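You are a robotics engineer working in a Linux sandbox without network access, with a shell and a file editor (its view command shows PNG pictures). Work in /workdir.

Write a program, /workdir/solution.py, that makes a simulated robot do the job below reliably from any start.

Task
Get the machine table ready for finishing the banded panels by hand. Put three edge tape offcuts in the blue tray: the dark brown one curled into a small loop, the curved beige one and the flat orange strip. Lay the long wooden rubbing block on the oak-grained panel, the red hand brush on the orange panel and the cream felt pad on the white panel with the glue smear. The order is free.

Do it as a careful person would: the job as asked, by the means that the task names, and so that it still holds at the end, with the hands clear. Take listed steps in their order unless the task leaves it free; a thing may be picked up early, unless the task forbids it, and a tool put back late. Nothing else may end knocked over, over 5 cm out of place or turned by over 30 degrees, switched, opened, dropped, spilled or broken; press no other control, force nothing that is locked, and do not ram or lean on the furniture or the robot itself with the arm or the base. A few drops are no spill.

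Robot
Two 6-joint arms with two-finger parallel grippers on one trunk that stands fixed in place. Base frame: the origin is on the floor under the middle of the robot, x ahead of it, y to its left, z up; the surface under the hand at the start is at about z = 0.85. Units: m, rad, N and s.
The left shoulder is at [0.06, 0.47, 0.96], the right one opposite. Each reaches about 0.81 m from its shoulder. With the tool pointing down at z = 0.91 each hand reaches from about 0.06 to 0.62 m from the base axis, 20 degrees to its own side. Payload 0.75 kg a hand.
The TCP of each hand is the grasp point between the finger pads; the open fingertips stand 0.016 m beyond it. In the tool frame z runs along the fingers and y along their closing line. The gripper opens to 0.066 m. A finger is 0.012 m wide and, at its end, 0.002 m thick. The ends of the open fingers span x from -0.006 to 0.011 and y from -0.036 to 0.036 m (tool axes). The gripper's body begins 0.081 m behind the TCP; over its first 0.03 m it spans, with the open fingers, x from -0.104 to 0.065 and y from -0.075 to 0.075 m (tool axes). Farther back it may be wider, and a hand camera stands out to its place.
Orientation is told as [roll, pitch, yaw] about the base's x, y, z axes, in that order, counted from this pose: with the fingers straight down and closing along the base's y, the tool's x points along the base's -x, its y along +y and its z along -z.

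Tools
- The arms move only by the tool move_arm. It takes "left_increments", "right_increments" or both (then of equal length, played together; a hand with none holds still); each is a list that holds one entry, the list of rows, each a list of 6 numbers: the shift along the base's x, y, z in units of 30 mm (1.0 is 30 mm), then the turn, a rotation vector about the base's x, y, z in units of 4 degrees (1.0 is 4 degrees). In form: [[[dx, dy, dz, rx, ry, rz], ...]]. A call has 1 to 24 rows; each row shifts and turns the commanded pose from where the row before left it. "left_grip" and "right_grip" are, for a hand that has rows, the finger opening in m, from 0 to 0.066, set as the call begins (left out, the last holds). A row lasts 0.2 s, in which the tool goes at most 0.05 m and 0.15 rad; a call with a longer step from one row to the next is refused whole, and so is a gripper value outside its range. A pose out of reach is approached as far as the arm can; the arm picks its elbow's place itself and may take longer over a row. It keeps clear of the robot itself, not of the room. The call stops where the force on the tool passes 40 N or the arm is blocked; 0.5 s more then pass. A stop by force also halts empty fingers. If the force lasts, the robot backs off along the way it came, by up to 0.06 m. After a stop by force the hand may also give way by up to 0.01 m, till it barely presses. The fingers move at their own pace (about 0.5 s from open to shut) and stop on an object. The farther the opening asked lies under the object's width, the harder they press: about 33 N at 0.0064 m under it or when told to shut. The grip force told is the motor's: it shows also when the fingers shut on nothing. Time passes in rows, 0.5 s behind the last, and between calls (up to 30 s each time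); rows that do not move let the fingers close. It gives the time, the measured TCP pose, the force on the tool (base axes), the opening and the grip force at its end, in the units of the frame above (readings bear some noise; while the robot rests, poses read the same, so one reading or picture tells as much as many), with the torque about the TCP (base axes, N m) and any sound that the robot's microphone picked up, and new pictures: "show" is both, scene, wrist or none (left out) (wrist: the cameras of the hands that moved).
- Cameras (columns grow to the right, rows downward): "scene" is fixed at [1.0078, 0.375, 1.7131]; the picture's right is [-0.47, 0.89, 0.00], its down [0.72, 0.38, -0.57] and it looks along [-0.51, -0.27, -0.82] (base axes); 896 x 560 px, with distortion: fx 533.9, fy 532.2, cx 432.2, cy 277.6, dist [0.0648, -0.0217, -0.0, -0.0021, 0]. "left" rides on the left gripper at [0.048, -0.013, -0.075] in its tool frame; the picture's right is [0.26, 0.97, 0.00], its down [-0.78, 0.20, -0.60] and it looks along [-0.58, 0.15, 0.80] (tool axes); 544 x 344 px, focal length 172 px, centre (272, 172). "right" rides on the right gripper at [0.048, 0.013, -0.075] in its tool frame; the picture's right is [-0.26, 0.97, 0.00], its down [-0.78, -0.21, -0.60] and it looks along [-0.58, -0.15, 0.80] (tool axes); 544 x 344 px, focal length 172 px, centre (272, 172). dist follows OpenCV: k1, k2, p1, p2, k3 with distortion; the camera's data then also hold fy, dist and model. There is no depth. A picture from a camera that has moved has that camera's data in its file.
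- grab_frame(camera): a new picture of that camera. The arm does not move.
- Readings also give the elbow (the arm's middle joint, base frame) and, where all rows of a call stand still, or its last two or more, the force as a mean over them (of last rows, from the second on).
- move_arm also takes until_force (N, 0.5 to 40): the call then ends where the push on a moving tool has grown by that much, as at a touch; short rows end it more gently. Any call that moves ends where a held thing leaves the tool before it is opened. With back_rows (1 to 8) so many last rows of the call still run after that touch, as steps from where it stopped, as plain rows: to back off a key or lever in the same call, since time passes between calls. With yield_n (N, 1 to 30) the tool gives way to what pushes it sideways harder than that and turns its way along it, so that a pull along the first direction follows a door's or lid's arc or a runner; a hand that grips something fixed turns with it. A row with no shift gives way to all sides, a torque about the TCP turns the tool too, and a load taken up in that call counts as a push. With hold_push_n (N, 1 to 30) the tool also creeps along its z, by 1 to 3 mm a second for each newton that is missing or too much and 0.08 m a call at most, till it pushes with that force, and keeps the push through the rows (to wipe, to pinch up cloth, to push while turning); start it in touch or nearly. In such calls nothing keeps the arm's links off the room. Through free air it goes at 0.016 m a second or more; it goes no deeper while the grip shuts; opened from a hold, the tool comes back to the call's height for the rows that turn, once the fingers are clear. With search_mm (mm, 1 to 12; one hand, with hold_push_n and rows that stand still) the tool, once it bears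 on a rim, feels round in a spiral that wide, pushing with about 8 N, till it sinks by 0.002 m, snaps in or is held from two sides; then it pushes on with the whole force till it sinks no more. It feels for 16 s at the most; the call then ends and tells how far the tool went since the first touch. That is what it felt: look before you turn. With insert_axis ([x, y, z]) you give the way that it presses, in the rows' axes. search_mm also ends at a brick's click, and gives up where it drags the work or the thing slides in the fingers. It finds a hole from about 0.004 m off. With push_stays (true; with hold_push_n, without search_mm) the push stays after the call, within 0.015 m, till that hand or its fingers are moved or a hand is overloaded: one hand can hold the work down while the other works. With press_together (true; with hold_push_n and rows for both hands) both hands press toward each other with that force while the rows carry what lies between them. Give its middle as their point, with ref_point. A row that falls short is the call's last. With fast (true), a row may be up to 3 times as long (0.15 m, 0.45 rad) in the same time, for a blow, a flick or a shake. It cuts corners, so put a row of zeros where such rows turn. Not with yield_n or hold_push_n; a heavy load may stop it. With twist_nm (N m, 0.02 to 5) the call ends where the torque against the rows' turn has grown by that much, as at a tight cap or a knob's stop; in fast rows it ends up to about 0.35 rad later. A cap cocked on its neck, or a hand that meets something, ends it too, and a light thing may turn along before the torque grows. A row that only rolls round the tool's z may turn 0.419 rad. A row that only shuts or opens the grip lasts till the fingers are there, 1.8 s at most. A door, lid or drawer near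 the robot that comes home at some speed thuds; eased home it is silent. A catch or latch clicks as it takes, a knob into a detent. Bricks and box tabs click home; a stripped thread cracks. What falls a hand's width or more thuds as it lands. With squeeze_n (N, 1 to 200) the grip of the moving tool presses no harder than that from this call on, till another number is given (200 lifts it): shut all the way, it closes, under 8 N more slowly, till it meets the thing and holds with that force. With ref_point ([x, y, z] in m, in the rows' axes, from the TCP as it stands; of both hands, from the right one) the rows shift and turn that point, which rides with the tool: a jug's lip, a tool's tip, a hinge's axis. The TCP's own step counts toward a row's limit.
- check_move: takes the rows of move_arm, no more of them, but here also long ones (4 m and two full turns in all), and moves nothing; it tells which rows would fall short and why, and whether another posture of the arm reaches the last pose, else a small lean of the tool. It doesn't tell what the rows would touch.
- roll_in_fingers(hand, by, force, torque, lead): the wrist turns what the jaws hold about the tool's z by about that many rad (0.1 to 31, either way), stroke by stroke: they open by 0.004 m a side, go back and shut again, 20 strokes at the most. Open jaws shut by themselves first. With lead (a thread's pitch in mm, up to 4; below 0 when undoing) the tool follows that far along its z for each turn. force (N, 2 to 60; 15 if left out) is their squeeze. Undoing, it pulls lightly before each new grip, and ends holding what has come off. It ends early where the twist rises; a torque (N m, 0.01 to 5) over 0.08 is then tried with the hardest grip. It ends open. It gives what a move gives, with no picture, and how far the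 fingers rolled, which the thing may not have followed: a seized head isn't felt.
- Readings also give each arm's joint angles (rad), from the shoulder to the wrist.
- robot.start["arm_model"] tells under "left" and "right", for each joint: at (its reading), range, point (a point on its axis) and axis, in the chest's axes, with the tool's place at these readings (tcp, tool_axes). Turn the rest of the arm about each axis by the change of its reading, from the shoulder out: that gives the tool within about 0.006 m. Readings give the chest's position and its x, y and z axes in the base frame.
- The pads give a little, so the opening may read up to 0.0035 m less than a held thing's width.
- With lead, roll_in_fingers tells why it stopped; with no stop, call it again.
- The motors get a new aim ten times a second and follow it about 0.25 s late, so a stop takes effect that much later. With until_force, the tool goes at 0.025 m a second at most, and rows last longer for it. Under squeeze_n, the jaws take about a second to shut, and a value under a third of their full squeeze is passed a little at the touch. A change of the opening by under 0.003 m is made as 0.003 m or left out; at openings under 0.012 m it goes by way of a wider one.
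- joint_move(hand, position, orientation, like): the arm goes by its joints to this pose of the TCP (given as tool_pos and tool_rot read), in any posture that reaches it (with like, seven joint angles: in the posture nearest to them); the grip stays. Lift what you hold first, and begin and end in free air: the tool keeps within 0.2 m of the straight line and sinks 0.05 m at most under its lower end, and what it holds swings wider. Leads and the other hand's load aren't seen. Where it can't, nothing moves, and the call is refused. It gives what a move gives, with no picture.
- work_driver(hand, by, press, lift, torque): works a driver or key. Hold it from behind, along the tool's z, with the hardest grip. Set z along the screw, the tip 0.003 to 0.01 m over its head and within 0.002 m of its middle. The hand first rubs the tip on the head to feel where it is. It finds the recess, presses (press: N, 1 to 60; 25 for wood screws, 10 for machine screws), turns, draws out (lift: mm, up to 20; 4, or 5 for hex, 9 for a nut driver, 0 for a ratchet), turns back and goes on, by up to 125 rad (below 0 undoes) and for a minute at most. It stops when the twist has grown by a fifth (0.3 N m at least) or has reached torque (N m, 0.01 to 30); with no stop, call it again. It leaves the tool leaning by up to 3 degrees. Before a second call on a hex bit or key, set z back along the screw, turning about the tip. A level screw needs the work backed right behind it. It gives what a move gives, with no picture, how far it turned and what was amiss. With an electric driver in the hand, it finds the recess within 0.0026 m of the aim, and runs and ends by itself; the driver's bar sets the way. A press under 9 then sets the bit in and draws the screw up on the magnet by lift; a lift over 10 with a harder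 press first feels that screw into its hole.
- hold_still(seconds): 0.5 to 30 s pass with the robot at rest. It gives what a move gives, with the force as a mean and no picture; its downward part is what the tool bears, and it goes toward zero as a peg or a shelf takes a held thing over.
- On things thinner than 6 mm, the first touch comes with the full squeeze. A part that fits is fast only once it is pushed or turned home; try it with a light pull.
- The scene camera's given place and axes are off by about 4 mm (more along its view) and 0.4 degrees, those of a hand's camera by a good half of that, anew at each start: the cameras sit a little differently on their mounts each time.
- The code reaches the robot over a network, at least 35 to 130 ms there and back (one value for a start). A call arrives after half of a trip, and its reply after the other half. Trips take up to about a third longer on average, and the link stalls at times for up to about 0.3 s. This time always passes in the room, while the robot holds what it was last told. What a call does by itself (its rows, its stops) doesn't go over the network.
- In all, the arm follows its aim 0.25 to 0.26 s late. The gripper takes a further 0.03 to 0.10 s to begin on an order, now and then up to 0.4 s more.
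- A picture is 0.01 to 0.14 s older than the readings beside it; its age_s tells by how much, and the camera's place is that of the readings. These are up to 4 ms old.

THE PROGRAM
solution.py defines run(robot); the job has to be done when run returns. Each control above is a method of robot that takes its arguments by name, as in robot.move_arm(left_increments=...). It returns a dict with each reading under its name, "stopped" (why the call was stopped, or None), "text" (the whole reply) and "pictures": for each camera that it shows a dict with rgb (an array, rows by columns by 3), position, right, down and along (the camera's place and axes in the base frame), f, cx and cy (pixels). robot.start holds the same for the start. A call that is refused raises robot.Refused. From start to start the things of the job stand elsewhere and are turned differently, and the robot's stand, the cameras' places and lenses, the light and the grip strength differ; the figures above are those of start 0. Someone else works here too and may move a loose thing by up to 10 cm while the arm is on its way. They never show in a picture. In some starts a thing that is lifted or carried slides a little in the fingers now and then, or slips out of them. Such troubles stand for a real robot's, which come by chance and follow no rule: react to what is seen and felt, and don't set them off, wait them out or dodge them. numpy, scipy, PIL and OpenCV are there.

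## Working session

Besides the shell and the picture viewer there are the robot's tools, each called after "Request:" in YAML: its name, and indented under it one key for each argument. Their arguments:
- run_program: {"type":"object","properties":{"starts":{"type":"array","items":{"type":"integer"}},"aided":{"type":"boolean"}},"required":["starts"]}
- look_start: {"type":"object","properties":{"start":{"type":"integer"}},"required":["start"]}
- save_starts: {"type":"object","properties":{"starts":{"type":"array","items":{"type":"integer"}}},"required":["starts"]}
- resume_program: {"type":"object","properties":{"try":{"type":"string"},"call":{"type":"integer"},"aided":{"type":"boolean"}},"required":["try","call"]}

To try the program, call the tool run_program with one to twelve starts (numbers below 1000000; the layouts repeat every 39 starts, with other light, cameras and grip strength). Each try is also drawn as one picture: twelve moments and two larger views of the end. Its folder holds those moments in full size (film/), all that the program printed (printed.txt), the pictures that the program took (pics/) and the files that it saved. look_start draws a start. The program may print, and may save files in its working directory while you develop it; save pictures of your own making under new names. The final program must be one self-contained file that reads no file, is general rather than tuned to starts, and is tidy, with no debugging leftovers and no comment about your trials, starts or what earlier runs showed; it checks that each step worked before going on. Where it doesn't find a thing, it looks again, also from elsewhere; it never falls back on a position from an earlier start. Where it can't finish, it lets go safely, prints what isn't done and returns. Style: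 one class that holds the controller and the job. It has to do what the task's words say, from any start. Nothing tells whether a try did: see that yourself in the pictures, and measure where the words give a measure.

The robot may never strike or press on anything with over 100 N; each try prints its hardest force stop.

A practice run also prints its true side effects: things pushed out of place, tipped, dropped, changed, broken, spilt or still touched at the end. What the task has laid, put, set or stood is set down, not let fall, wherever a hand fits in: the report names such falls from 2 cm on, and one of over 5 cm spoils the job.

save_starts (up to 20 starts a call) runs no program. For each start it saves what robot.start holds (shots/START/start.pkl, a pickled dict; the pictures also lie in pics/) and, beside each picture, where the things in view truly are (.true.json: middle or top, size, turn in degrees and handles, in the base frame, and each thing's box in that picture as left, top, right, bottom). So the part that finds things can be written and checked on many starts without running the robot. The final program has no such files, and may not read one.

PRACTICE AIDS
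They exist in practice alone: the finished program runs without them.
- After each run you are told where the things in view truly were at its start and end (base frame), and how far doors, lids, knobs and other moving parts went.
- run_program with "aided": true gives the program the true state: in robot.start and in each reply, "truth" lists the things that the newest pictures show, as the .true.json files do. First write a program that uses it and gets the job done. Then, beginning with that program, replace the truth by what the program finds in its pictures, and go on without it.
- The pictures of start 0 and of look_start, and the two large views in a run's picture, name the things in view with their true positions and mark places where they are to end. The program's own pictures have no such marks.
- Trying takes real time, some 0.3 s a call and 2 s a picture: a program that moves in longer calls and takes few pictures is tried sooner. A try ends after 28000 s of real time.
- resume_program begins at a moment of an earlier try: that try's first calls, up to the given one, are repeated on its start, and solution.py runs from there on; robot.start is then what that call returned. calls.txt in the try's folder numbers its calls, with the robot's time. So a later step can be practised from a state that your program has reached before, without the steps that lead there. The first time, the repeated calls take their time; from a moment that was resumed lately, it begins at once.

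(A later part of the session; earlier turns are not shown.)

Request:
run_program:
  starts: [119,133,134,135,136,137,138,139,140,141,142,143]
  aided: true

```text
start 119: the program ran to its end; ended at 367 s after 234 calls; force stops 0; side effects: none; picture: runs/024_start119/film.png
truly, at the start (base frame, m): curled dark offcut middle [0.362, 0.15, 0.859], turned 120.0 degrees; blue offcut tray middle [0.511, 0.01, 0.872], turned 90.0 degrees; curled tape offcut middle [0.408, -0.011, 0.861], turned 102.0 degrees; wooden rubbing block middle [0.363, -0.165, 0.866], turned -21.0 degrees; oak drawer panel middle [0.681, -0.09, 0.859], turned 90.0 degrees; hand brush middle [0.437, 0.361, 0.889], turned -105.0 degrees; orange shelf panel middle [0.784, 0.226, 0.859], turned 65.0 degrees; hard felt pad middle [0.272, -0.029, 0.862], turned 89.0 degrees; white door panel middle [0.534, -0.351, 0.859], turned 180.0 degrees; tape offcut middle [0.499, -0.143, 0.85], turned -173.0 degrees; tape offcut middle [0.472, 0.023, 0.854], turned 90.0 degrees; tape offcut middle [0.497, 0.011, 0.854], turned 90.0 degrees; tape offcut middle [0.524, 0.019, 0.854], turned 90.0 degrees; tool drawer middle [0.362, -0.197, 0.677], slid to 0.0 (shut 0.0, open 0.34); part label middle [0.681, -0.09, 0.868], turned 90.0 degrees
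truly, at the end (base frame, m): curled dark offcut middle [0.502, -0.034, 0.864], turned 131.0 degrees; blue offcut tray middle [0.511, 0.008, 0.872], turned 90.0 degrees; curled tape offcut middle [0.527, 0.027, 0.866], turned 102.0 degrees; wooden rubbing block middle [0.681, -0.129, 0.884], turned 44.0 degrees; oak drawer panel middle [0.681, -0.09, 0.859], turned 90.0 degrees; hand brush middle [0.786, 0.163, 0.907], turned 156.0 degrees; orange shelf panel middle [0.784, 0.226, 0.859], turned 65.0 degrees; hard felt pad middle [0.534, -0.351, 0.88], turned 38.0 degrees; white door panel middle [0.534, -0.351, 0.859], turned 180.0 degrees; tape offcut middle [0.523, 0.005, 0.855], turned -110.0 degrees; glue pot lid middle [0.62, 0.54, 0.976], turned to -0.0 degrees (shut 0.0, open 105.0); pressure roller middle [0.63, 0.408, 0.884], turned to 0.0 degrees (shut 0.0, open 360.0); spares drawer middle [0.362, 0.263, 0.677], slid to 0.0 (shut 0.0, open 0.34); glue roller middle [0.686, 0.422, 0.884], turned to 0.0 degrees (shut 0.0, open 360.0); tool drawer middle [0.362, -0.197, 0.677], slid to 0.0 (shut 0.0, open 0.34)
truly, parts that move: tool drawer slides from 0 (shut) to 340 (open) mm: 0 at the start, 0 to 0 on the way, 0 at the end; glue pot lid turns from 0 (shut) to 105 (open) degrees: -0 at the start, -0 to -0 on the way, -0 at the end; pressure roller turns from 0 (shut) to 360 (open) degrees: 0 at the start, 0 to 0 on the way, 0 at the end; spares drawer slides from 0 (shut) to 340 (open) mm: 0 at the start, 0 to 0 on the way, 0 at the end; glue roller turns from 0 (shut) to 360 (open) degrees: 0 at the start, 0 to 0 on the way, 0 at the end
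Trying again: the loop has moved.
Trying again: the brush has shifted in the fingers.
Trying again: the brush did not get down to its place.
Trying again: the brush has shifted in the fingers.
Done: all six things are seen in their places.

start 133: the program ran to its end; ended at 333 s after 197 calls; force stops 0; side effects: none; picture: runs/024_start133/film.png
truly, at the start (base frame, m): curled dark offcut middle [0.285, 0.018, 0.859], turned 107.0 degrees; blue offcut tray middle [0.532, 0.005, 0.872], turned -106.0 degrees; curled tape offcut middle [0.344, -0.105, 0.861], turned 13.0 degrees; wooden rubbing block middle [0.413, -0.274, 0.866], turned -178.0 degrees; oak drawer panel middle [0.696, -0.19, 0.859], turned 90.0 degrees; hand brush middle [0.487, 0.283, 0.889], turned -75.0 degrees; orange shelf panel middle [0.727, 0.13, 0.859], turned -86.0 degrees; hard felt pad middle [0.333, -0.189, 0.862], turned -12.0 degrees; white door panel middle [0.428, -0.466, 0.859], turned 2.0 degrees; tape offcut middle [0.514, -0.212, 0.85], turned 4.0 degrees; tape offcut middle [0.517, 0.0, 0.854], turned -106.0 degrees; tape offcut middle [0.545, 0.0, 0.854], turned -106.0 degrees; tape offcut middle [0.566, -0.018, 0.854], turned -106.0 degrees; tool drawer middle [0.362, -0.297, 0.677], slid to 0.0 (shut 0.0, open 0.34); part label middle [0.696, -0.19, 0.868], turned 90.0 degrees; spares drawer middle [0.362, 0.163, 0.677], slid to 0.0 (shut 0.0, open 0.34)
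truly, at the end (base frame, m): curled dark offcut middle [0.536, 0.054, 0.864], turned 171.0 degrees; blue offcut tray middle [0.53, 0.006, 0.872], turned -105.0 degrees; curled tape offcut middle [0.537, -0.015, 0.866], turned 33.0 degrees; wooden rubbing block middle [0.695, -0.21, 0.884], turned -127.0 degrees; oak drawer panel middle [0.696, -0.19, 0.859], turned 90.0 degrees; hand brush middle [0.67, 0.232, 0.907], turned -26.0 degrees; orange shelf panel middle [0.727, 0.13, 0.859], turned -86.0 degrees; hard felt pad middle [0.428, -0.466, 0.88], turned -51.0 degrees; white door panel middle [0.428, -0.466, 0.859], turned 2.0 degrees; tape offcut middle [0.542, -0.002, 0.855], turned 54.0 degrees; glue pot lid middle [0.62, 0.44, 0.976], turned to -0.0 degrees (shut 0.0, open 105.0); ring spanner middle [0.433, 0.673, 0.854], turned -155.0 degrees; pressure roller middle [0.63, 0.308, 0.884], turned to 0.0 degrees (shut 0.0, open 360.0); tool drawer middle [0.362, -0.297, 0.677], slid to 0.0 (shut 0.0, open 0.34); glue roller middle [0.686, 0.322, 0.884], turned to 0.0 degrees (shut 0.0, open 360.0); main switch middle [0.223, 0.5, 0.655], turned to 60.0 degrees (shut 0.0, open 60.0)
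truly, parts that move: tool drawer slides from 0 (shut) to 340 (open) mm: 0 at the start, 0 to 0 on the way, 0 at the end; spares drawer slides from 0 (shut) to 340 (open) mm: 0 at the start, 0 to 0 on the way, 0 at the end; glue pot lid turns from 0 (shut) to 105 (open) degrees: -0 at the start, -0 to -0 on the way, -0 at the end; pressure roller turns from 0 (shut) to 360 (open) degrees: 0 at the start, 0 to 0 on the way, 0 at the end; glue roller turns from 0 (shut) to 360 (open) degrees: 0 at the start, 0 to 0 on the way, 0 at the end; main switch turns from 0 (shut) to 60 (open) degrees: 60 at the start, 60 to 60 on the way, 60 at the end
Trying again: the block has moved.
Done: all six things are seen in their places.

start 134: the program ran to its end; ended at 327 s after 190 calls; force stops 0; side effects: tape offcut was let fall 2 cm into its place; picture: runs/024_start134/film.png
truly, at the start (base frame, m): curled dark offcut middle [0.328, 0.142, 0.859], turned 158.0 degrees; blue offcut tray middle [0.509, -0.058, 0.872], turned -83.0 degrees; curled tape offcut middle [0.355, -0.022, 0.861], turned -51.0 degrees; wooden rubbing block middle [0.505, -0.243, 0.866], turned -165.0 degrees; oak drawer panel middle [0.684, -0.14, 0.859], turned 90.0 degrees; hand brush middle [0.395, 0.266, 0.889], turned 21.0 degrees; orange shelf panel middle [0.729, 0.195, 0.859], turned 152.0 degrees; hard felt pad middle [0.332, -0.2, 0.862], turned 93.0 degrees; white door panel middle [0.593, -0.415, 0.859], turned 177.0 degrees; tape offcut middle [0.517, -0.174, 0.85], turned 14.0 degrees; tape offcut middle [0.498, -0.069, 0.854], turned -83.0 degrees; tape offcut middle [0.523, -0.057, 0.854], turned -83.0 degrees; tape offcut middle [0.549, -0.066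, 0.854], turned -83.0 degrees; tool drawer middle [0.412, -0.247, 0.677], slid to 0.0 (shut 0.0, open 0.34); spares drawer middle [0.412, 0.213, 0.677], slid to 0.0 (shut 0.0, open 0.34); part label middle [0.684, -0.14, 0.868], turned 90.0 degrees
truly, at the end (base frame, m): curled dark offcut middle [0.529, -0.011, 0.864], turned 122.0 degrees; blue offcut tray middle [0.509, -0.046, 0.872], turned -83.0 degrees; curled tape offcut middle [0.482, -0.055, 0.866], turned -79.0 degrees; wooden rubbing block middle [0.683, -0.18, 0.884], turned -135.0 degrees; oak drawer panel middle [0.684, -0.14, 0.859], turned 90.0 degrees; hand brush middle [0.723, 0.19, 0.907], turned 153.0 degrees; orange shelf panel middle [0.729, 0.195, 0.859], turned 152.0 degrees; hard felt pad middle [0.583, -0.415, 0.88], turned 57.0 degrees; white door panel middle [0.593, -0.415, 0.859], turned 177.0 degrees; tape offcut middle [0.484, -0.088, 0.855], turned -94.0 degrees; glue pot lid middle [0.67, 0.49, 0.976], turned to -0.0 degrees (shut 0.0, open 105.0); pressure roller middle [0.68, 0.358, 0.884], turned to 0.0 degrees (shut 0.0, open 360.0); ring spanner middle [0.483, 0.723, 0.854], turned -155.0 degrees; tool drawer middle [0.412, -0.247, 0.677], slid to 0.0 (shut 0.0, open 0.34); shelf label middle [0.677, 0.268, 0.868], turned 152.0 degrees; main switch middle [0.273, 0.55, 0.655], turned to 60.0 degrees (shut 0.0, open 60.0)
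truly, parts that move: tool drawer slides from 0 (shut) to 340 (open) mm: 0 at the start, 0 to 0 on the way, 0 at the end; spares drawer slides from 0 (shut) to 340 (open) mm: 0 at the start, 0 to 0 on the way, 0 at the end; glue pot lid turns from 0 (shut) to 105 (open) degrees: -0 at the start, -0 to -0 on the way, -0 at the end; pressure roller turns from 0 (shut) to 360 (open) degrees: 0 at the start, 0 to 0 on the way, 0 at the end; main switch turns from 0 (shut) to 60 (open) degrees: 60 at the start, 60 to 60 on the way, 60 at the end; glue roller turns from 0 (shut) to 360 (open) degrees: 0 at the start, 0 to 0 on the way, 0 at the end
Done: all six things are seen in their places.

start 135: the program ran to its end; ended at 301 s after 179 calls; force stops 0; side effects: none; picture: runs/024_start135/film.png
truly, at the start (base frame, m): curled dark offcut middle [0.311, 0.193, 0.859], turned 2.0 degrees; blue offcut tray middle [0.389, 0.01, 0.872], turned 90.0 degrees; curled tape offcut middle [0.293, 0.067, 0.861], turned -95.0 degrees; wooden rubbing block middle [0.327, -0.218, 0.866], turned 9.0 degrees; oak drawer panel middle [0.559, -0.09, 0.859], turned 90.0 degrees; hand brush middle [0.294, 0.378, 0.889], turned -80.0 degrees; orange shelf panel middle [0.538, 0.23, 0.859], turned 6.0 degrees; hard felt pad middle [0.306, -0.127, 0.862], turned 165.0 degrees; white door panel middle [0.415, -0.363, 0.859], turned 172.0 degrees; tape offcut middle [0.439, -0.151, 0.85], turned 172.0 degrees; tape offcut middle [0.35, 0.023, 0.854], turned 90.0 degrees; tape offcut middle [0.375, 0.011, 0.854], turned 90.0 degrees; tape offcut middle [0.402, 0.019, 0.854], turned 90.0 degrees; part label middle [0.559, -0.09, 0.868], turned 90.0 degrees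; tool drawer middle [0.362, -0.197, 0.677], slid to 0.0 (shut 0.0, open 0.34); shelf label middle [0.622, 0.199, 0.868], turned 6.0 degrees
truly, at the end (base frame, m): curled dark offcut middle [0.413, -0.015, 0.865], turned -83.0 degrees; blue offcut tray middle [0.389, 0.01, 0.872], turned 90.0 degrees; curled tape offcut middle [0.363, 0.022, 0.867], turned -95.0 degrees; wooden rubbing block middle [0.551, -0.109, 0.884], turned -112.0 degrees; oak drawer panel middle [0.559, -0.09, 0.859], turned 90.0 degrees; hand brush middle [0.546, 0.238, 0.907], turned -173.0 degrees; orange shelf panel middle [0.538, 0.23, 0.859], turned 6.0 degrees; hard felt pad middle [0.416, -0.362, 0.88], turned 134.0 degrees; white door panel middle [0.415, -0.363, 0.859], turned 172.0 degrees; tape offcut middle [0.399, -0.011, 0.855], turned -180.0 degrees; glue pot lid middle [0.62, 0.54, 0.976], turned to -0.0 degrees (shut 0.0, open 105.0); pressure roller middle [0.63, 0.408, 0.884], turned to 0.0 degrees (shut 0.0, open 360.0); spares drawer middle [0.362, 0.263, 0.677], slid to 0.0 (shut 0.0, open 0.34); glue roller middle [0.686, 0.422, 0.884], turned to 0.0 degrees (shut 0.0, open 360.0); shelf label middle [0.622, 0.199, 0.868], turned 6.0 degrees; tape offcut middle [0.35, 0.023, 0.854], turned 90.0 degrees
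truly, parts that move: tool drawer slides from 0 (shut) to 340 (open) mm: 0 at the start, 0 to 0 on the way, 0 at the end; glue pot lid turns from 0 (shut) to 105 (open) degrees: -0 at the start, -0 to -0 on the way, -0 at the end; pressure roller turns from 0 (shut) to 360 (open) degrees: 0 at the start, 0 to 0 on the way, 0 at the end; spares drawer slides from 0 (shut) to 340 (open) mm: 0 at the start, 0 to 0 on the way, 0 at the end; glue roller turns from 0 (shut) to 360 (open) degrees: 0 at the start, 0 to 0 on the way, 0 at the end
Done: all six things are seen in their places.

start 136: the program ran to its end; ended at 274 s after 179 calls; force stops 0; side effects: none; picture: runs/024_start136/film.png
truly, at the start (base frame, m): curled dark offcut middle [0.291, 0.166, 0.859], turned 95.0 degrees; blue offcut tray middle [0.385, 0.01, 0.872], turned 90.0 degrees; curled tape offcut middle [0.259, 0.038, 0.861], turned -112.0 degrees; wooden rubbing block middle [0.339, -0.228, 0.866], turned 177.0 degrees; oak drawer panel middle [0.555, -0.09, 0.859], turned 90.0 degrees; hand brush middle [0.359, 0.364, 0.889], turned -119.0 degrees; orange shelf panel middle [0.634, 0.256, 0.859], turned -152.0 degrees; hard felt pad middle [0.261, -0.137, 0.862], turned 26.0 degrees; white door panel middle [0.41, -0.368, 0.859], turned 3.0 degrees; tape offcut middle [0.428, -0.155, 0.85], turned -147.0 degrees; tape offcut middle [0.346, 0.023, 0.854], turned 90.0 degrees; tape offcut middle [0.371, 0.011, 0.854], turned 90.0 degrees; tape offcut middle [0.398, 0.019, 0.854], turned 90.0 degrees; part label middle [0.555, -0.09, 0.868], turned 90.0 degrees; shelf label middle [0.545, 0.253, 0.868], turned -152.0 degrees; tool drawer middle [0.362,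 -0.197, 0.677], slid to 0.0 (shut 0.0, open 0.34)
truly, at the end (base frame, m): curled dark offcut middle [0.402, 0.035, 0.864], turned 67.0 degrees; blue offcut tray middle [0.385, 0.01, 0.872], turned 90.0 degrees; curled tape offcut middle [0.345, 0.006, 0.866], turned -95.0 degrees; wooden rubbing block middle [0.555, -0.11, 0.884], turned -127.0 degrees; oak drawer panel middle [0.555, -0.09, 0.859], turned 90.0 degrees; hand brush middle [0.639, 0.252, 0.907], turned -173.0 degrees; orange shelf panel middle [0.634, 0.256, 0.859], turned -152.0 degrees; hard felt pad middle [0.411, -0.368, 0.88], turned -19.0 degrees; white door panel middle [0.41, -0.368, 0.859], turned 3.0 degrees; tape offcut middle [0.401, -0.011, 0.855], turned -179.0 degrees; shelf label middle [0.545, 0.253, 0.868], turned -152.0 degrees; glue pot lid middle [0.62, 0.54, 0.976], turned to -0.0 degrees (shut 0.0, open 105.0); pressure roller middle [0.63, 0.408, 0.884], turned to 0.0 degrees (shut 0.0, open 360.0); spares drawer middle [0.362, 0.263, 0.677], slid to 0.0 (shut 0.0, open 0.34); glue roller middle [0.686, 0.422, 0.884], turned to 0.0 degrees (shut 0.0, open 360.0); steel measuring cup middle [0.695, -0.37, 0.89], turned 0.0 degrees
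truly, parts that move: tool drawer slides from 0 (shut) to 340 (open) mm: 0 at the start, 0 to 0 on the way, 0 at the end; glue pot lid turns from 0 (shut) to 105 (open) degrees: -0 at the start, -0 to -0 on the way, -0 at the end; pressure roller turns from 0 (shut) to 360 (open) degrees: 0 at the start, 0 to 0 on the way, 0 at the end; spares drawer slides from 0 (shut) to 340 (open) mm: 0 at the start, 0 to 0 on the way, 0 at the end; glue roller turns from 0 (shut) to 360 (open) degrees: 0 at the start, 0 to 0 on the way, 0 at the end
Done: all six things are seen in their places.

start 137: the program ran to its end; ended at 291 s after 194 calls; force stops 0; side effects: none; picture: runs/024_start137/film.png
truly, at the start (base frame, m): curled dark offcut middle [0.322, 0.101, 0.859], turned -112.0 degrees; blue offcut tray middle [0.459, -0.032, 0.872], turned -2.0 degrees; curled tape offcut middle [0.28, -0.036, 0.861], turned 56.0 degrees; wooden rubbing block middle [0.458, -0.242, 0.866], turned -14.0 degrees; oak drawer panel middle [0.659, -0.14, 0.859], turned 90.0 degrees; hand brush middle [0.364, 0.264, 0.889], turned 19.0 degrees; orange shelf panel middle [0.683, 0.212, 0.859], turned -2.0 degrees; hard felt pad middle [0.294, -0.211, 0.862], turned -62.0 degrees; white door panel middle [0.502, -0.415, 0.859], turned -168.0 degrees; tape offcut middle [0.446, -0.173, 0.85], turned -171.0 degrees; tape offcut middle [0.473, 0.007, 0.854], turned -2.0 degrees; tape offcut middle [0.461, -0.018, 0.854], turned -2.0 degrees; tape offcut middle [0.468, -0.045, 0.854], turned -2.0 degrees; part label middle [0.659, -0.14, 0.868], turned 90.0 degrees; tool drawer middle [0.362, -0.247, 0.677], slid to 0.0 (shut 0.0, open 0.34)
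truly, at the end (base frame, m): curled dark offcut middle [0.479, -0.015, 0.865], turned -153.0 degrees; blue offcut tray middle [0.459, -0.032, 0.872], turned -2.0 degrees; curled tape offcut middle [0.459, -0.072, 0.865], turned -13.0 degrees; wooden rubbing block middle [0.66, -0.169, 0.884], turned 53.0 degrees; oak drawer panel middle [0.659, -0.14, 0.859], turned 90.0 degrees; hand brush middle [0.687, 0.213, 0.907], turned 155.0 degrees; orange shelf panel middle [0.683, 0.212, 0.859], turned -2.0 degrees; hard felt pad middle [0.502, -0.417, 0.88], turned -48.0 degrees; white door panel middle [0.502, -0.415, 0.859], turned -168.0 degrees; tape offcut middle [0.469, -0.031, 0.855], turned 178.0 degrees; glue pot lid middle [0.62, 0.49, 0.976], turned to -0.0 degrees (shut 0.0, open 105.0); pressure roller middle [0.63, 0.358, 0.884], turned to 0.0 degrees (shut 0.0, open 360.0); ring spanner middle [0.433, 0.723, 0.854], turned -155.0 degrees; glue roller middle [0.686, 0.372, 0.884], turned to 0.0 degrees (shut 0.0, open 360.0); tool drawer middle [0.362, -0.247, 0.677], slid to 0.0 (shut 0.0, open 0.34); spares drawer middle [0.362, 0.213, 0.677], slid to 0.0 (shut 0.0, open 0.34)
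truly, parts that move: tool drawer slides from 0 (shut) to 340 (open) mm: 0 at the start, 0 to 0 on the way, 0 at the end; glue pot lid turns from 0 (shut) to 105 (open) degrees: -0 at the start, -0 to -0 on the way, -0 at the end; pressure roller turns from 0 (shut) to 360 (open) degrees: 0 at the start, 0 to 0 on the way, 0 at the end; glue roller turns from 0 (shut) to 360 (open) degrees: 0 at the start, 0 to 0 on the way, 0 at the end; spares drawer slides from 0 (shut) to 340 (open) mm: 0 at the start, 0 to 0 on the way, 0 at the end; main switch turns from 0 (shut) to 60 (open) degrees: 60 at the start, 60 to 60 on the way, 60 at the end
Done: all six things are seen in their places.

start 138: the program ran to its end; ended at 292 s after 182 calls; force stops 0; side effects: none; picture: runs/024_start138/film.png
truly, at the start (base frame, m): curled dark offcut middle [0.368, 0.185, 0.859], turned -24.0 degrees; blue offcut tray middle [0.472, -0.04, 0.872], turned 90.0 degrees; curled tape offcut middle [0.303, -0.064, 0.861], turned -133.0 degrees; wooden rubbing block middle [0.388, -0.232, 0.866], turned 172.0 degrees; oak drawer panel middle [0.642, -0.14, 0.859], turned 90.0 degrees; hand brush middle [0.503, 0.304, 0.889], turned -75.0 degrees; orange shelf panel middle [0.765, 0.188, 0.859], turned 6.0 degrees; hard felt pad middle [0.342, -0.16, 0.862], turned 0.0 degrees; white door panel middle [0.519, -0.399, 0.859], turned 14.0 degrees; tape offcut middle [0.476, -0.17, 0.85], turned 14.0 degrees; tape offcut middle [0.433, -0.027, 0.854], turned 90.0 degrees; tape offcut middle [0.458, -0.039, 0.854], turned 90.0 degrees; tape offcut middle [0.485, -0.031, 0.854], turned 90.0 degrees; tool drawer middle [0.362, -0.247, 0.677], slid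 to 0.0 (shut 0.0, open 0.34); spares drawer middle [0.362, 0.213, 0.677], slid to 0.0 (shut 0.0, open 0.34); part label middle [0.642, -0.14, 0.868], turned 90.0 degrees
truly, at the end (base frame, m): curled dark offcut middle [0.497, -0.007, 0.864], turned -66.0 degrees; blue offcut tray middle [0.472, -0.04, 0.872], turned 90.0 degrees; curled tape offcut middle [0.437, -0.057, 0.866], turned -104.0 degrees; wooden rubbing block middle [0.643, -0.16, 0.884], turned 52.0 degrees; oak drawer panel middle [0.642, -0.14, 0.859], turned 90.0 degrees; hand brush middle [0.661, 0.21, 0.907], turned -39.0 degrees; orange shelf panel middle [0.765, 0.188, 0.859], turned 6.0 degrees; hard felt pad middle [0.519, -0.399, 0.88], turned -38.0 degrees; white door panel middle [0.519, -0.399, 0.859], turned 14.0 degrees; tape offcut middle [0.49, -0.056, 0.855], turned -1.0 degrees; glue pot lid middle [0.62, 0.49, 0.976], turned to -0.0 degrees (shut 0.0, open 105.0); pressure roller middle [0.63, 0.358, 0.884], turned to 0.0 degrees (shut 0.0, open 360.0); ring spanner middle [0.433, 0.723, 0.854], turned -155.0 degrees; glue roller middle [0.686, 0.372, 0.884], turned to 0.0 degrees (shut 0.0, open 360.0); tool drawer middle [0.362, -0.247, 0.677], slid to 0.0 (shut 0.0, open 0.34); spares drawer middle [0.362, 0.213, 0.677], slid to 0.0 (shut 0.0, open 0.34)
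truly, parts that move: tool drawer slides from 0 (shut) to 340 (open) mm: 0 at the start, 0 to 0 on the way, 0 at the end; spares drawer slides from 0 (shut) to 340 (open) mm: 0 at the start, 0 to 0 on the way, 0 at the end; glue pot lid turns from 0 (shut) to 105 (open) degrees: -0 at the start, -0 to -0 on the way, -0 at the end; pressure roller turns from 0 (shut) to 360 (open) degrees: 0 at the start, 0 to 0 on the way, 0 at the end; glue roller turns from 0 (shut) to 360 (open) degrees: 0 at the start, 0 to 0 on the way, 0 at the end
Done: all six things are seen in their places.

start 139: the program ran to its end; ended at 324 s after 197 calls; force stops 0; side effects: none; picture: runs/024_start139/film.png
truly, at the start (base frame, m): curled dark offcut middle [0.413, 0.227, 0.859], turned -82.0 degrees; blue offcut tray middle [0.47, 0.01, 0.872], turned 90.0 degrees; curled tape offcut middle [0.31, 0.102, 0.861], turned 69.0 degrees; wooden rubbing block middle [0.43, -0.21, 0.866], turned 0.0 degrees; oak drawer panel middle [0.64, -0.09, 0.859], turned 90.0 degrees; hand brush middle [0.503, 0.394, 0.889], turned -88.0 degrees; orange shelf panel middle [0.75, 0.23, 0.859], turned -146.0 degrees; hard felt pad middle [0.342, -0.121, 0.862], turned -179.0 degrees; white door panel middle [0.48, -0.34, 0.859], turned 0.0 degrees; tape offcut middle [0.502, -0.112, 0.85], turned -154.0 degrees; tape offcut middle [0.431, 0.023, 0.854], turned 90.0 degrees; tape offcut middle [0.456, 0.011, 0.854], turned 90.0 degrees; tape offcut middle [0.483, 0.019, 0.854], turned 90.0 degrees; tool drawer middle [0.412, -0.147, 0.677], slid to 0.0 (shut 0.0, open 0.34); part label middle [0.64, -0.09, 0.868], turned 90.0 degrees
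truly, at the end (base frame, m): curled dark offcut middle [0.48, 0.006, 0.865], turned -80.0 degrees; blue offcut tray middle [0.47, 0.01, 0.872], turned 90.0 degrees; curled tape offcut middle [0.429, 0.029, 0.866], turned -95.0 degrees; wooden rubbing block middle [0.64, -0.121, 0.884], turned 52.0 degrees; oak drawer panel middle [0.64, -0.09, 0.859], turned 90.0 degrees; hand brush middle [0.74, 0.223, 0.907], turned -176.0 degrees; orange shelf panel middle [0.75, 0.23, 0.859], turned -146.0 degrees; hard felt pad middle [0.479, -0.34, 0.88], turned 150.0 degrees; white door panel middle [0.48, -0.34, 0.859], turned 0.0 degrees; tape offcut middle [0.48, 0.0, 0.855], turned 60.0 degrees; spares drawer middle [0.412, 0.313, 0.677], slid to 0.0 (shut 0.0, open 0.34); glue pot lid middle [0.67, 0.59, 0.976], turned to -0.0 degrees (shut 0.0, open 105.0); pressure roller middle [0.68, 0.458, 0.884], turned to 0.0 degrees (shut 0.0, open 360.0); shelf label middle [0.661, 0.218, 0.868], turned -146.0 degrees
truly, parts that move: tool drawer slides from 0 (shut) to 340 (open) mm: 0 at the start, 0 to 0 on the way, 0 at the end; spares drawer slides from 0 (shut) to 340 (open) mm: 0 at the start, 0 to 0 on the way, 0 at the end; glue pot lid turns from 0 (shut) to 105 (open) degrees: -0 at the start, -0 to -0 on the way, -0 at the end; pressure roller turns from 0 (shut) to 360 (open) degrees: 0 at the start, 0 to 0 on the way, 0 at the end; glue roller turns from 0 (shut) to 360 (open) degrees: 0 at the start, 0 to 0 on the way, 0 at the end
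Done: all six things are seen in their places.

start 140: the program ran to its end; ended at 313 s after 190 calls; force stops 0; side effects: none; picture: runs/024_start140/film.png
truly, at the start (base frame, m): curled dark offcut middle [0.352, 0.058, 0.859], turned 26.0 degrees; blue offcut tray middle [0.49, -0.09, 0.872], turned 90.0 degrees; curled tape offcut middle [0.388, -0.06, 0.861], turned -87.0 degrees; wooden rubbing block middle [0.466, -0.305, 0.866], turned 7.0 degrees; oak drawer panel middle [0.66, -0.19, 0.859], turned 90.0 degrees; hand brush middle [0.377, 0.221, 0.889], turned -23.0 degrees; orange shelf panel middle [0.66, 0.11, 0.859], turned 90.0 degrees; hard felt pad middle [0.264, -0.105, 0.862], turned 64.0 degrees; white door panel middle [0.462, -0.434, 0.859], turned 177.0 degrees; tape offcut middle [0.441, -0.236, 0.85], turned -176.0 degrees; tape offcut middle [0.451, -0.077, 0.854], turned 90.0 degrees; tape offcut middle [0.476, -0.089, 0.854], turned 90.0 degrees; tape offcut middle [0.503, -0.081, 0.854], turned 90.0 degrees; spares drawer middle [0.362, 0.163, 0.677], slid to 0.0 (shut 0.0, open 0.34)
truly, at the end (base frame, m): curled dark offcut middle [0.49, -0.081, 0.876], turned 53.0 degrees; blue offcut tray middle [0.49, -0.09, 0.872], turned 90.0 degrees; curled tape offcut middle [0.45, -0.078, 0.866], turned -104.0 degrees; wooden rubbing block middle [0.66, -0.21, 0.884], turned 52.0 degrees; oak drawer panel middle [0.66, -0.19, 0.859], turned 90.0 degrees; hand brush middle [0.63, 0.177, 0.907], turned -45.0 degrees; orange shelf panel middle [0.66, 0.11, 0.859], turned 90.0 degrees; hard felt pad middle [0.463, -0.434, 0.88], turned 4.0 degrees; white door panel middle [0.462, -0.434, 0.859], turned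 177.0 degrees; tape offcut middle [0.505, -0.093, 0.855], turned -179.0 degrees; glue pot lid middle [0.62, 0.44, 0.976], turned to -0.0 degrees (shut 0.0, open 105.0); ring spanner middle [0.433, 0.673, 0.854], turned -155.0 degrees; pressure roller middle [0.63, 0.308, 0.884], turned to 0.0 degrees (shut 0.0, open 360.0); tool drawer middle [0.362, -0.297, 0.677], slid to 0.0 (shut 0.0, open 0.34); tape offcut middle [0.451, -0.077, 0.854], turned 90.0 degrees; tape offcut middle [0.476, -0.089, 0.854], turned 90.0 degrees
truly, parts that move: spares drawer slides from 0 (shut) to 340 (open) mm: 0 at the start, 0 to 0 on the way, 0 at the end; glue pot lid turns from 0 (shut) to 105 (open) degrees: -0 at the start, -0 to -0 on the way, -0 at the end; pressure roller turns from 0 (shut) to 360 (open) degrees: 0 at the start, 0 to 0 on the way, 0 at the end; tool drawer slides from 0 (shut) to 340 (open) mm: 0 at the start, 0 to 0 on the way, 0 at the end; glue roller turns from 0 (shut) to 360 (open) degrees: 0 at the start, 0 to 0 on the way, 0 at the end
Done: all six things are seen in their places.

start 141: the program ran to its end; ended at 327 s after 208 calls; force stops 0; side effects: none; picture: runs/024_start141/film.png
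truly, at the start (base frame, m): curled dark offcut middle [0.322, 0.192, 0.859], turned 165.0 degrees; blue offcut tray middle [0.42, -0.028, 0.872], turned 90.0 degrees; curled tape offcut middle [0.28, 0.037, 0.861], turned 102.0 degrees; wooden rubbing block middle [0.318, -0.217, 0.866], turned 174.0 degrees; oak drawer panel middle [0.59, -0.128, 0.859], turned 90.0 degrees; hand brush middle [0.452, 0.261, 0.889], turned 86.0 degrees; orange shelf panel middle [0.711, 0.17, 0.859], turned -156.0 degrees; hard felt pad middle [0.254, -0.125, 0.862], turned -108.0 degrees; white door panel middle [0.394, -0.38, 0.859], turned 2.0 degrees; tape offcut middle [0.33, -0.08, 0.85], turned 83.0 degrees; tape offcut middle [0.381, -0.015, 0.854], turned 90.0 degrees; tape offcut middle [0.406, -0.027, 0.854], turned 90.0 degrees; tape offcut middle [0.433, -0.019, 0.854], turned 90.0 degrees; part label middle [0.59, -0.128, 0.868], turned 90.0 degrees; shelf label middle [0.622, 0.175, 0.868], turned -156.0 degrees; tool drawer middle [0.362, -0.197, 0.677], slid to 0.0 (shut 0.0, open 0.34)
truly, at the end (base frame, m): curled dark offcut middle [0.403, -0.007, 0.864], turned 117.0 degrees; blue offcut tray middle [0.421, -0.028, 0.872], turned 90.0 degrees; curled tape offcut middle [0.46, -0.037, 0.866], turned 67.0 degrees; wooden rubbing block middle [0.589, -0.137, 0.884], turned -128.0 degrees; oak drawer panel middle [0.59, -0.128, 0.859], turned 90.0 degrees; hand brush middle [0.711, 0.169, 0.907], turned 173.0 degrees; orange shelf panel middle [0.711, 0.17, 0.859], turned -156.0 degrees; hard felt pad middle [0.395, -0.379, 0.88], turned -155.0 degrees; white door panel middle [0.394, -0.38, 0.859], turned 2.0 degrees; tape offcut middle [0.433, 0.025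, 0.867], turned -140.0 degrees; glue pot lid middle [0.62, 0.54, 0.976], turned to -0.0 degrees (shut 0.0, open 105.0); pressure roller middle [0.63, 0.408, 0.884], turned to 0.0 degrees (shut 0.0, open 360.0); spares drawer middle [0.362, 0.263, 0.677], slid to 0.0 (shut 0.0, open 0.34); glue roller middle [0.686, 0.422, 0.884], turned to 0.0 degrees (shut 0.0, open 360.0); ring spanner middle [0.433, 0.773, 0.854], turned -155.0 degrees; shelf label middle [0.622, 0.175, 0.868], turned -156.0 degrees
truly, parts that move: tool drawer slides from 0 (shut) to 340 (open) mm: 0 at the start, 0 to 0 on the way, 0 at the end; glue pot lid turns from 0 (shut) to 105 (open) degrees: -0 at the start, -0 to -0 on the way, -0 at the end; pressure roller turns from 0 (shut) to 360 (open) degrees: 0 at the start, 0 to 0 on the way, 0 at the end; spares drawer slides from 0 (shut) to 340 (open) mm: 0 at the start, 0 to 0 on the way, 0 at the end; glue roller turns from 0 (shut) to 360 (open) degrees: 0 at the start, 0 to 0 on the way, 0 at the end
Done: all six things are seen in their places.

start 142: the program ran to its end; ended at 285 s after 178 calls; force stops 0; side effects: none; picture: runs/024_start142/film.png
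truly, at the start (base frame, m): curled dark offcut middle [0.482, 0.064, 0.859], turned 60.0 degrees; blue offcut tray middle [0.463, -0.099, 0.872], turned 173.0 degrees; curled tape offcut middle [0.29, -0.103, 0.861], turned -130.0 degrees; wooden rubbing block middle [0.342, -0.355, 0.866], turned 82.0 degrees; oak drawer panel middle [0.692, -0.19, 0.859], turned 90.0 degrees; hand brush middle [0.399, 0.216, 0.889], turned 6.0 degrees; orange shelf panel middle [0.729, 0.173, 0.859], turned -1.0 degrees; hard felt pad middle [0.432, -0.258, 0.862], turned 176.0 degrees; white door panel middle [0.583, -0.452, 0.859], turned 166.0 degrees; tape offcut middle [0.557, -0.284, 0.85], turned -179.0 degrees; tape offcut middle [0.455, -0.085, 0.854], turned 173.0 degrees; tape offcut middle [0.446, -0.136, 0.854], turned 173.0 degrees; tape offcut middle [0.46, -0.113, 0.854], turned 173.0 degrees; spares drawer middle [0.362, 0.163, 0.677], slid to 0.0 (shut 0.0, open 0.34)
truly, at the end (base frame, m): curled dark offcut middle [0.48, -0.114, 0.865], turned -17.0 degrees; blue offcut tray middle [0.463, -0.099, 0.872], turned 173.0 degrees; curled tape offcut middle [0.464, -0.061, 0.865], turned 167.0 degrees; wooden rubbing block middle [0.692, -0.191, 0.884], turned 53.0 degrees; oak drawer panel middle [0.692, -0.19, 0.859], turned 90.0 degrees; hand brush middle [0.643, 0.201, 0.907], turned -39.0 degrees; orange shelf panel middle [0.729, 0.173, 0.859], turned -1.0 degrees; hard felt pad middle [0.581, -0.45, 0.88], turned 151.0 degrees; white door panel middle [0.583, -0.452, 0.859], turned 166.0 degrees; tape offcut middle [0.473, -0.094, 0.855], turned -178.0 degrees; glue pot lid middle [0.62, 0.44, 0.976], turned to -0.0 degrees (shut 0.0, open 105.0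); ring spanner middle [0.433, 0.673, 0.854], turned -155.0 degrees; tape offcut middle [0.446, -0.136, 0.854], turned 173.0 degrees; pressure roller middle [0.63, 0.308, 0.884], turned to 0.0 degrees (shut 0.0, open 360.0); tape offcut middle [0.46, -0.113, 0.854], turned 173.0 degrees; tape offcut middle [0.455, -0.085, 0.854], turned 173.0 degrees
truly, parts that move: spares drawer slides from 0 (shut) to 340 (open) mm: 0 at the start, 0 to 0 on the way, 0 at the end; glue pot lid turns from 0 (shut) to 105 (open) degrees: -0 at the start, -0 to -0 on the way, -0 at the end; pressure roller turns from 0 (shut) to 360 (open) degrees: 0 at the start, 0 to 0 on the way, 0 at the end; tool drawer slides from 0 (shut) to 340 (open) mm: 0 at the start, 0 to 0 on the way, 0 at the end; glue roller turns from 0 (shut) to 360 (open) degrees: 0 at the start, 0 to 0 on the way, 0 at the end; wing screw turns from 0 (shut) to 180 (open) degrees: 0 at the start, 0 to 0 on the way, 0 at the end
Done: all six things are seen in their places.

start 143: the program ran to its end; ended at 336 s after 199 calls; force stops 0; side effects: none; picture: runs/024_start143/film.png
truly, at the start (base frame, m): curled dark offcut middle [0.273, 0.235, 0.859], turned 86.0 degrees; blue offcut tray middle [0.388, 0.105, 0.872], turned -89.0 degrees; curled tape offcut middle [0.255, 0.007, 0.861], turned -95.0 degrees; wooden rubbing block middle [0.486, -0.19, 0.866], turned -6.0 degrees; oak drawer panel middle [0.659, -0.09, 0.859], turned 90.0 degrees; hand brush middle [0.512, 0.288, 0.889], turned 93.0 degrees; orange shelf panel middle [0.736, 0.211, 0.859], turned 149.0 degrees; hard felt pad middle [0.274, -0.136, 0.862], turned -66.0 degrees; white door panel middle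 [0.485, -0.374, 0.859], turned 168.0 degrees; tape offcut middle [0.466, -0.125, 0.85], turned 139.0 degrees; tape offcut middle [0.375, 0.096, 0.854], turned -89.0 degrees; tape offcut middle [0.402, 0.104, 0.854], turned -89.0 degrees; tape offcut middle [0.427, 0.093, 0.854], turned -89.0 degrees; spares drawer middle [0.362, 0.263, 0.677], slid to 0.0 (shut 0.0, open 0.34); tool drawer middle [0.362, -0.197, 0.677], slid to 0.0 (shut 0.0, open 0.34); part label middle [0.659, -0.09, 0.868], turned 90.0 degrees
truly, at the end (base frame, m): curled dark offcut middle [0.405, 0.137, 0.865], turned 70.0 degrees; blue offcut tray middle [0.388, 0.105, 0.872], turned -89.0 degrees; curled tape offcut middle [0.347, 0.097, 0.865], turned -100.0 degrees; wooden rubbing block middle [0.66, -0.121, 0.884], turned 52.0 degrees; oak drawer panel middle [0.659, -0.09, 0.859], turned 90.0 degrees; hand brush middle [0.647, 0.259, 0.907], turned -7.0 degrees; orange shelf panel middle [0.736, 0.211, 0.859], turned 149.0 degrees; hard felt pad middle [0.485, -0.376, 0.88], turned -50.0 degrees; white door panel middle [0.485, -0.374, 0.859], turned 168.0 degrees; tape offcut middle [0.393, 0.126, 0.855], turned -94.0 degrees; glue pot lid middle [0.62, 0.54, 0.976], turned to -0.0 degrees (shut 0.0, open 105.0); pressure roller middle [0.63, 0.408, 0.884], turned to 0.0 degrees (shut 0.0, open 360.0); tape offcut middle [0.402, 0.105, 0.854], turned -89.0 degrees; tape offcut middle [0.375, 0.096, 0.854], turned -89.0 degrees; tape offcut middle [0.427, 0.093, 0.854], turned -89.0 degrees; spares drawer middle [0.362, 0.263, 0.677], slid to 0.0 (shut 0.0, open 0.34)
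truly, parts that move: spares drawer slides from 0 (shut) to 340 (open) mm: 0 at the start, 0 to 0 on the way, 0 at the end; tool drawer slides from 0 (shut) to 340 (open) mm: 0 at the start, 0 to 0 on the way, 0 at the end; glue pot lid turns from 0 (shut) to 105 (open) degrees: -0 at the start, -0 to -0 on the way, -0 at the end; pressure roller turns from 0 (shut) to 360 (open) degrees: 0 at the start, 0 to 0 on the way, 0 at the end; glue roller turns from 0 (shut) to 360 (open) degrees: 0 at the start, 0 to 0 on the way, 0 at the end; emergency stop button slides from 0 (shut) to 8 (open) mm: 0 at the start, 0 to 0 on the way, 0 at the end; main switch turns from 0 (shut) to 60 (open) degrees: 60 at the start, 60 to 60 on the way, 60 at the end
Trying again: the loop is not where it was seen.
Done: all six things are seen in their places.
```

```bash
cd /workdir/runs; sec() { n=$(grep -n "^LAY $2" 024_start$1/log.txt | head -1 | cut -d: -f1); sed -n "$((n-$3)),$((n+$4))p" 024_start$1/log.txt | cut -c1-190; }; echo 134; sec 134 strip 8 10; echo 141; sec 141 strip 8 10; echo 140; sec 140 loop 3 10;
```

```text
134
    settle x2 miss[-0.6 -0.3 -1.2][-0.0 0.0 0.1] F[-9.5, -10.1, 1.2]
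  #47 c167 r t292 z0.877 err[-2.1 -0.6 -3.3][-0.4 -0.2 3.9] d1.6/0.2 str:1.00/1.0
    settle x1 miss[-0.3 -0.5 0.9][0.1 -0.2 0.3] F[2.4, 1.5, 5.7]
    closed 0.0214 15.8
  #48 c171 r t297 z0.886 err[-2.0 -0.6 -3.3][-0.4 -0.2 3.9] d0.0/0.0 dgrip[-2.7 0.5 1.0][0.0 -17.4 0.1] w0.0214 str:.94/.4
      load true tilt 18 z [0.861, 0.879] | mine tilt 18 z 0.860 0.882
  #49 c173 r t300 z0.916 err[-1.9 -0.7 -3.4][-0.4 -0.3 3.8] d0.0/0.0 w0.0214 str:1.00/.4
      load true tilt 19 z [0.891, 0.909] | mine tilt 18 z 0.890 0.912
LAY strip c 173
  #50 c176 r t306 z0.959 err[-5.3 4.2 -1.1][-1.6 -1.3 3.4] d4.9/0.2 w0.0214 tra:1.00/.5 oak:.99/.2 str:.99/.4 loo:.77/.9 cur:.45/.3
      load true tilt 26 z [0.925, 0.949] | mine tilt 25 z 0.927 0.957
    settle x2 miss[-1.2 -0.6 0.1][0.0 0.2 0.2] F[-16.8, -13.1, -1.4]
  #51 c179 r t310 z0.917 err[-6.1 4.6 -0.9][-1.6 -1.1 3.2] d0.5/0.4 dgrip[-0.9 0.5 -0.9][0.6 -8.1 1.5] w0.0214 tra:.92/.4 str:1.00/.4 loo:.75/1.0 cur:.65/.4
      load true tilt 26 z [0.882, 0.907] | mine tilt 33 z 0.878 0.917
    settle x1 miss[-0.3 0.5 -0.6][0.1 -0.1 -0.4] F[-17.5, -13.9, -1.2]
  #52 c184 r t316 z0.945 err[-5.8 4.9 -0.8][-1.8 -1.1 3.0] d1.6/0.2 tra:.99/.5 oak:.97/.1 str:.79/.9 loo:.73/1.0 cur:.77/1.0
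SURVEY
    find loop near  False 
  #53 c188 scene edge 0.2690 0.0 tra:1.00/1.0 ora:.82/.9 oak:.99/.9 whi:1.00/1.0 bru:.97/1.0 blo:.96/1.0 pad:.76/1.0 str:.88/1.0 loo:.45/.8 cur:.93/1.0
141
PLAN strip c178 cost 5.8 (0.1) right at [22.4 0.0] tilt -10 open 0.04 
  #49 c182 r t291 z0.976 err[1.6 2.7 -1.8][0.8 0.2 -5.2] d5.0/0.4 oak:.97/.4 whi:.92/.4 blo:.94/.4 str:.98/1.0
    settle x3 miss[-0.2 -0.6 -0.2][-0.2 0.1 0.1] F[-4.8, -7.7, -5.4]
  #50 c186 r t295 z0.883 err[2.7 3.0 -1.0][0.5 0.0 -5.5] d0.9/0.2 str:1.00/1.0
    settle x1 miss[0.8 0.1 1.6][-0.1 -0.3 -0.1] F[3.0, 2.8, 6.6]
    closed 0.0217 9.8
  #51 c190 r t300 z0.889 err[2.7 3.0 -1.0][0.5 0.1 -5.5] d0.0/0.0 dgrip[0.4 -0.3 0.8][0.2 16.8 -0.0] w0.0217 str:.93/.4
      load true tilt 18 z [0.862, 0.879] | mine tilt 17 z 0.863 0.884
LAY strip c 190
  #52 c193 r t306 z0.939 err[-1.8 4.0 2.0][2.2 1.2 -4.8] d6.5/0.2 dgrip[0.1 -0.1 -0.3][0.0 4.2 -0.1] w0.0217 tra:.99/.5 bru:.89/.3 blo:.94/.3 str:.99/.4 loo:.70/1.0 cur:.95/.7
      load true tilt 1 z [0.921, 0.934] | mine tilt 3 z 0.929 0.934
    settle x4 miss[0.1 -0.2 1.1][-0.1 0.0 0.3] F[-2.6, -3.3, 2.5]
  #53 c198 r t311 z0.902 err[-1.5 3.5 1.9][2.4 1.4 -4.7] d0.6/0.2 w0.0217 tra:.97/.4 bru:.90/.2 blo:.97/.2 str:1.00/.4 loo:.77/.7 cur:.98/.5
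      load true tilt 5 z [0.885, 0.9] | mine tilt 8 z 0.892 0.903
    settle x1 miss[0.9 0.3 0.8][-0.1 0.0 0.1] F[4.7, 4.6, 6.0]
    find strip near  False 
  #54 c203 r t316 z0.933 err[-1.8 4.0 2.4][2.5 1.5 -4.8] d0.8/0.2 tra:.95/.6 ora:.99/.2 bru:.93/.6 blo:.94/.3 str:.33/.8<16> loo:.76/1.0 cur:.98/.7
SURVEY
    find strip near  False 
140
    closed 0.0046 21.8
  #49 c170 r t284 z0.903 err[0.5 0.2 -0.5][-1.1 0.4 0.9] d0.2/0.1 w0.0046 tra:.98/.4 blo:.93/.2 loo:.67/.6
      load true tilt 0 z [0.88, 0.899] | mine tilt 1 z 0.880 0.899
LAY loop c 170
  #50 c173 r t290 z0.950 err[3.2 0.9 -0.1][-0.2 0.2 1.4] d4.2/0.2 w0.0046 tra:.96/.4 ora:.84/.2 oak:.96/.4 blo:.96/.5 str:.96/.6 loo:.91/.6 cur:.88/.3
      load true tilt 1 z [0.927, 0.946] | mine tilt 0 z 0.928 0.946
    settle x3 miss[-0.6 -0.1 -0.0][-0.3 -0.1 -0.4] F[6.8, 4.3, 9.0]
  #51 c177 r t294 z0.896 err[3.4 0.3 -0.2][-0.3 0.4 1.3] d0.5/0.2 dgrip[0.1 0.0 -1.8][-3.2 -1.0 -0.0] w0.0049 tra:.96/.3 blo:.81/.2 str:.91/.3 loo:.82/.5 cur:.87/.3
      load true tilt 6 z [0.87, 0.899] | mine tilt 4 z 0.875 0.896
    settle x4 miss[1.5 0.7 4.2][0.2 -0.3 0.0] F[-12.4, -9.5, 15.2]
    find loop near  False 
    find curve near  False 
  #52 c185 r t304 z0.947 err[3.7 0.7 -0.3][-0.4 0.3 1.3] d0.5/0.1 tra:.98/.5 ora:.74/.2 oak:1.00/.3 bru:.78/.3 blo:.95/.5 str:.92/.6 loo:.53/.6<10> cur:.39/.4
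SURVEY
```

```bash
cd /workdir/runs; n=$(grep -n "^LAY brush" 024_start119/log.txt | head -1 | cut -d: -f1); sed -n "$((n-8)),\$p" 024_start119/log.txt | grep -v "    force\|    find" | cut -c1-180
```

```text
PLAN brush c170 cost 10.3 (2.5) left at [89.0 -0.0] tilt 50 open 0.06 
  #53 c173 l t292 z0.973 err[-6.5 3.7 -12.7][-4.3 -0.8 0.1] d5.6/0.5 bru:.98/.8
    settle x2 miss[-0.1 1.0 -1.3][0.3 0.1 0.4] F[-11.2, 12.1, -0.2]
  #54 c176 l t294 z0.953 err[-7.8 2.5 -12.0][-4.8 -0.6 0.4] d1.7/0.4 ora:.96/.2 bru:.92/.9
    settle x1 miss[-0.2 1.3 0.1][0.0 0.4 0.0] F[1.8, -3.5, 5.1]
    closed 0.0355 27.2
  #55 c181 l t300 z0.928 err[-8.7 2.4 -12.0][-4.8 -0.6 0.6] d0.2/0.1 dgrip[2.4 0.3 -10.5][-0.5 0.4 -1.7] w0.0355 ora:1.00/.1 bru:.58/.8<10>
      load true tilt 16 z [0.82, 0.974] | mine tilt 1 z 0.891 0.964
LAY brush c 181
  #56 c185 l t311 z1.084 err[-4.2 3.1 9.0][-5.2 -1.9 1.2] d0.0/0.0 dgrip[-0.9 -0.6 -9.8][0.9 -0.7 5.1] w0.0355 ora:.47/.2 bru:.94/1.0
      load true tilt 21 z [0.957, 1.131] | mine tilt 2 z 1.055 1.128
RECOVER c 185 None the brush has shifted in the fingers
  #57 c187 scene edge 0.2250 0.8 tra:1.00/1.0 ora:.81/1.0 oak:.94/1.0 whi:.99/1.0 bru:.94/1.0 blo:.93/1.0 pad:.81/1.0 str:.59/1.0 loo:.79/1.0 cur:.74/.9
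  #58 c188 l t313 z1.102 err[-4.3 3.0 9.2][-5.2 -1.9 1.1] d0.0/0.0 w0.0355 ora:.49/.2 bru:.94/.9
      load true tilt 20 z [0.978, 1.148] | mine tilt 1 z 1.074 1.149
LAY brush c 188
  #59 c191 l t318 z0.937 err[-3.5 8.6 9.1][-4.5 -2.1 2.1] d2.2/0.7 w0.0355 ora:.90/.4 oak:.81/.2 bru:.88/.8
      load true tilt 12 z [0.841, 0.977] | mine tilt 1 z 0.910 0.987
    settle x4 miss[-2.6 0.4 6.2][-0.1 -1.0 -0.1] F[-9.5, 4.2, 9.8]
  #60 c196 l t322 z0.917 err[-3.1 8.6 9.1][-4.4 -2.1 2.1] d0.5/0.1 w0.0355 ora:.94/.5 oak:.85/.2 bru:.38/.9
      load true tilt 0 z [0.868, 0.946] | mine tilt 1 z 0.889 0.968
    settle x1 miss[0.0 -0.4 23.1][-0.4 -1.6 0.1] F[-13.5, 3.3, 22.8]
RECOVER c 197 None the brush did not get down to its place
  #61 c200 scene edge 0.2250 0.8 tra:1.00/1.0 ora:.79/1.0 oak:.93/1.0 whi:.99/1.0 bru:.38/.9 blo:.93/1.0 pad:.81/1.0 str:.60/1.0 loo:.76/1.0 cur:.74/.9
  #62 c201 l t326 z0.917 err[-2.8 8.7 9.2][-4.4 -2.1 2.1] d0.4/0.1 dgrip[-2.8 -0.1 21.5][-0.1 1.4 -1.1] w0.0355 ora:.92/.5 oak:.87/.2 bru:.63/.9
      load true tilt 0 z [0.868, 0.946] | mine tilt 1 z 0.866 0.939
LAY brush c 201
  #63 c204 l t331 z0.939 err[-3.3 7.1 9.6][-4.5 -1.9 1.9] d0.7/0.1 dgrip[4.8 0.2 -8.6][-0.4 2.0 -1.5] w0.0355 ora:.90/.4 oak:.76/.2 bru:.92/.6 blo:.93/.2
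      load true tilt 14 z [0.837, 0.981] | mine tilt 3 z 0.894 0.962
    settle x4 miss[-0.0 -0.3 3.6][-0.0 -0.3 -0.0] F[-3.5, 2.3, 3.6]
  #64 c209 l t335 z0.926 err[-2.3 8.5 9.7][-4.4 -1.9 2.3] d1.1/0.1 dgrip[0.0 0.3 -0.6][0.0 -6.7 1.2] w0.0355 ora:.91/.4 oak:.72/.2 bru:.68/.3 blo:.95/.3
      load true tilt 6 z [0.855, 0.961] | mine tilt 7 z 0.882 0.989
RECOVER c 209 None the brush has shifted in the fingers
  #65 c212 scene edge 0.2250 0.8 tra:1.00/1.0 ora:.79/1.0 oak:.94/1.0 whi:.99/1.0 bru:.68/.3 blo:.92/1.0 pad:.84/1.0 str:.59/1.0 loo:.74/1.0 cur:.74/.9
  #66 c213 l t338 z0.927 err[-2.1 8.6 9.8][-4.3 -1.9 2.3] d0.3/0.1 dgrip[-0.5 0.1 -4.9][-0.3 -4.1 0.7] w0.0355 ora:.91/.4 oak:.69/.2 bru:.88/.7 blo:.91/.3
      load true tilt 6 z [0.854, 0.963] | mine tilt 10 z 0.885 1.008
LAY brush c 213
  #67 c216 l t342 z0.942 err[-2.9 5.0 7.8][-4.4 -1.9 1.9] d1.0/0.2 dgrip[-1.1 0.2 1.6][-0.7 0.6 -0.7] w0.0355 ora:.86/.6 oak:.79/.3 bru:.90/.8 blo:.91/.2
      load true tilt 15 z [0.834, 0.984] | mine tilt 1 z 0.905 0.979
    settle x4 miss[-4.2 3.1 -1.8][-0.0 0.4 0.2] F[-25.0, 9.6, -1.3]
  #68 c221 l t347 z0.917 err[-3.0 5.1 7.6][-4.4 -1.8 2.0] d0.4/0.1 dgrip[1.1 0.3 3.2][-0.4 2.0 -0.6] w0.0355 ora:.94/.5 oak:.73/.3 bru:.84/.8 blo:.83/.2
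      load true tilt 1 z [0.868, 0.946] | mine tilt 3 z 0.874 0.943
    settle x3 miss[2.0 -0.3 11.1][-0.5 -1.1 0.0] F[21.9, -7.4, 16.8]
  #69 c229 l t358 z1.006 err[-3.4 4.7 8.0][-4.4 -1.9 1.7] d0.9/0.1 ora:.92/.7 oak:.81/.3 bru:.96/.9 blo:.86/.5
SURVEY
  #70 c232 scene edge 0.2250 0.8 tra:1.00/1.0 ora:.88/.9 oak:.93/1.0 whi:.96/1.0 bru:.97/1.0 blo:.93/1.0 pad:.87/1.0 str:.58/1.0 loo:.77/1.0 cur:.74/.9
  #71 c233 l t366 z1.074 err[-4.0 0.0 5.6][-3.4 -2.7 2.4] d2.9/0.6 tra:.92/.2 ora:.97/.7 oak:.92/.3 bru:.97/1.0 blo:.96/.5
  #72 c234 r t366 z1.071 err[5.7 1.2 3.7][3.8 0.0 -1.2] d0.4/0.1 tra:.93/.1 ora:.77/.3 oak:.99/.8 whi:.91/.9 bru:.99/.6 blo:.93/1.0 pad:.53/1.0
real time 635 cpu 69
```

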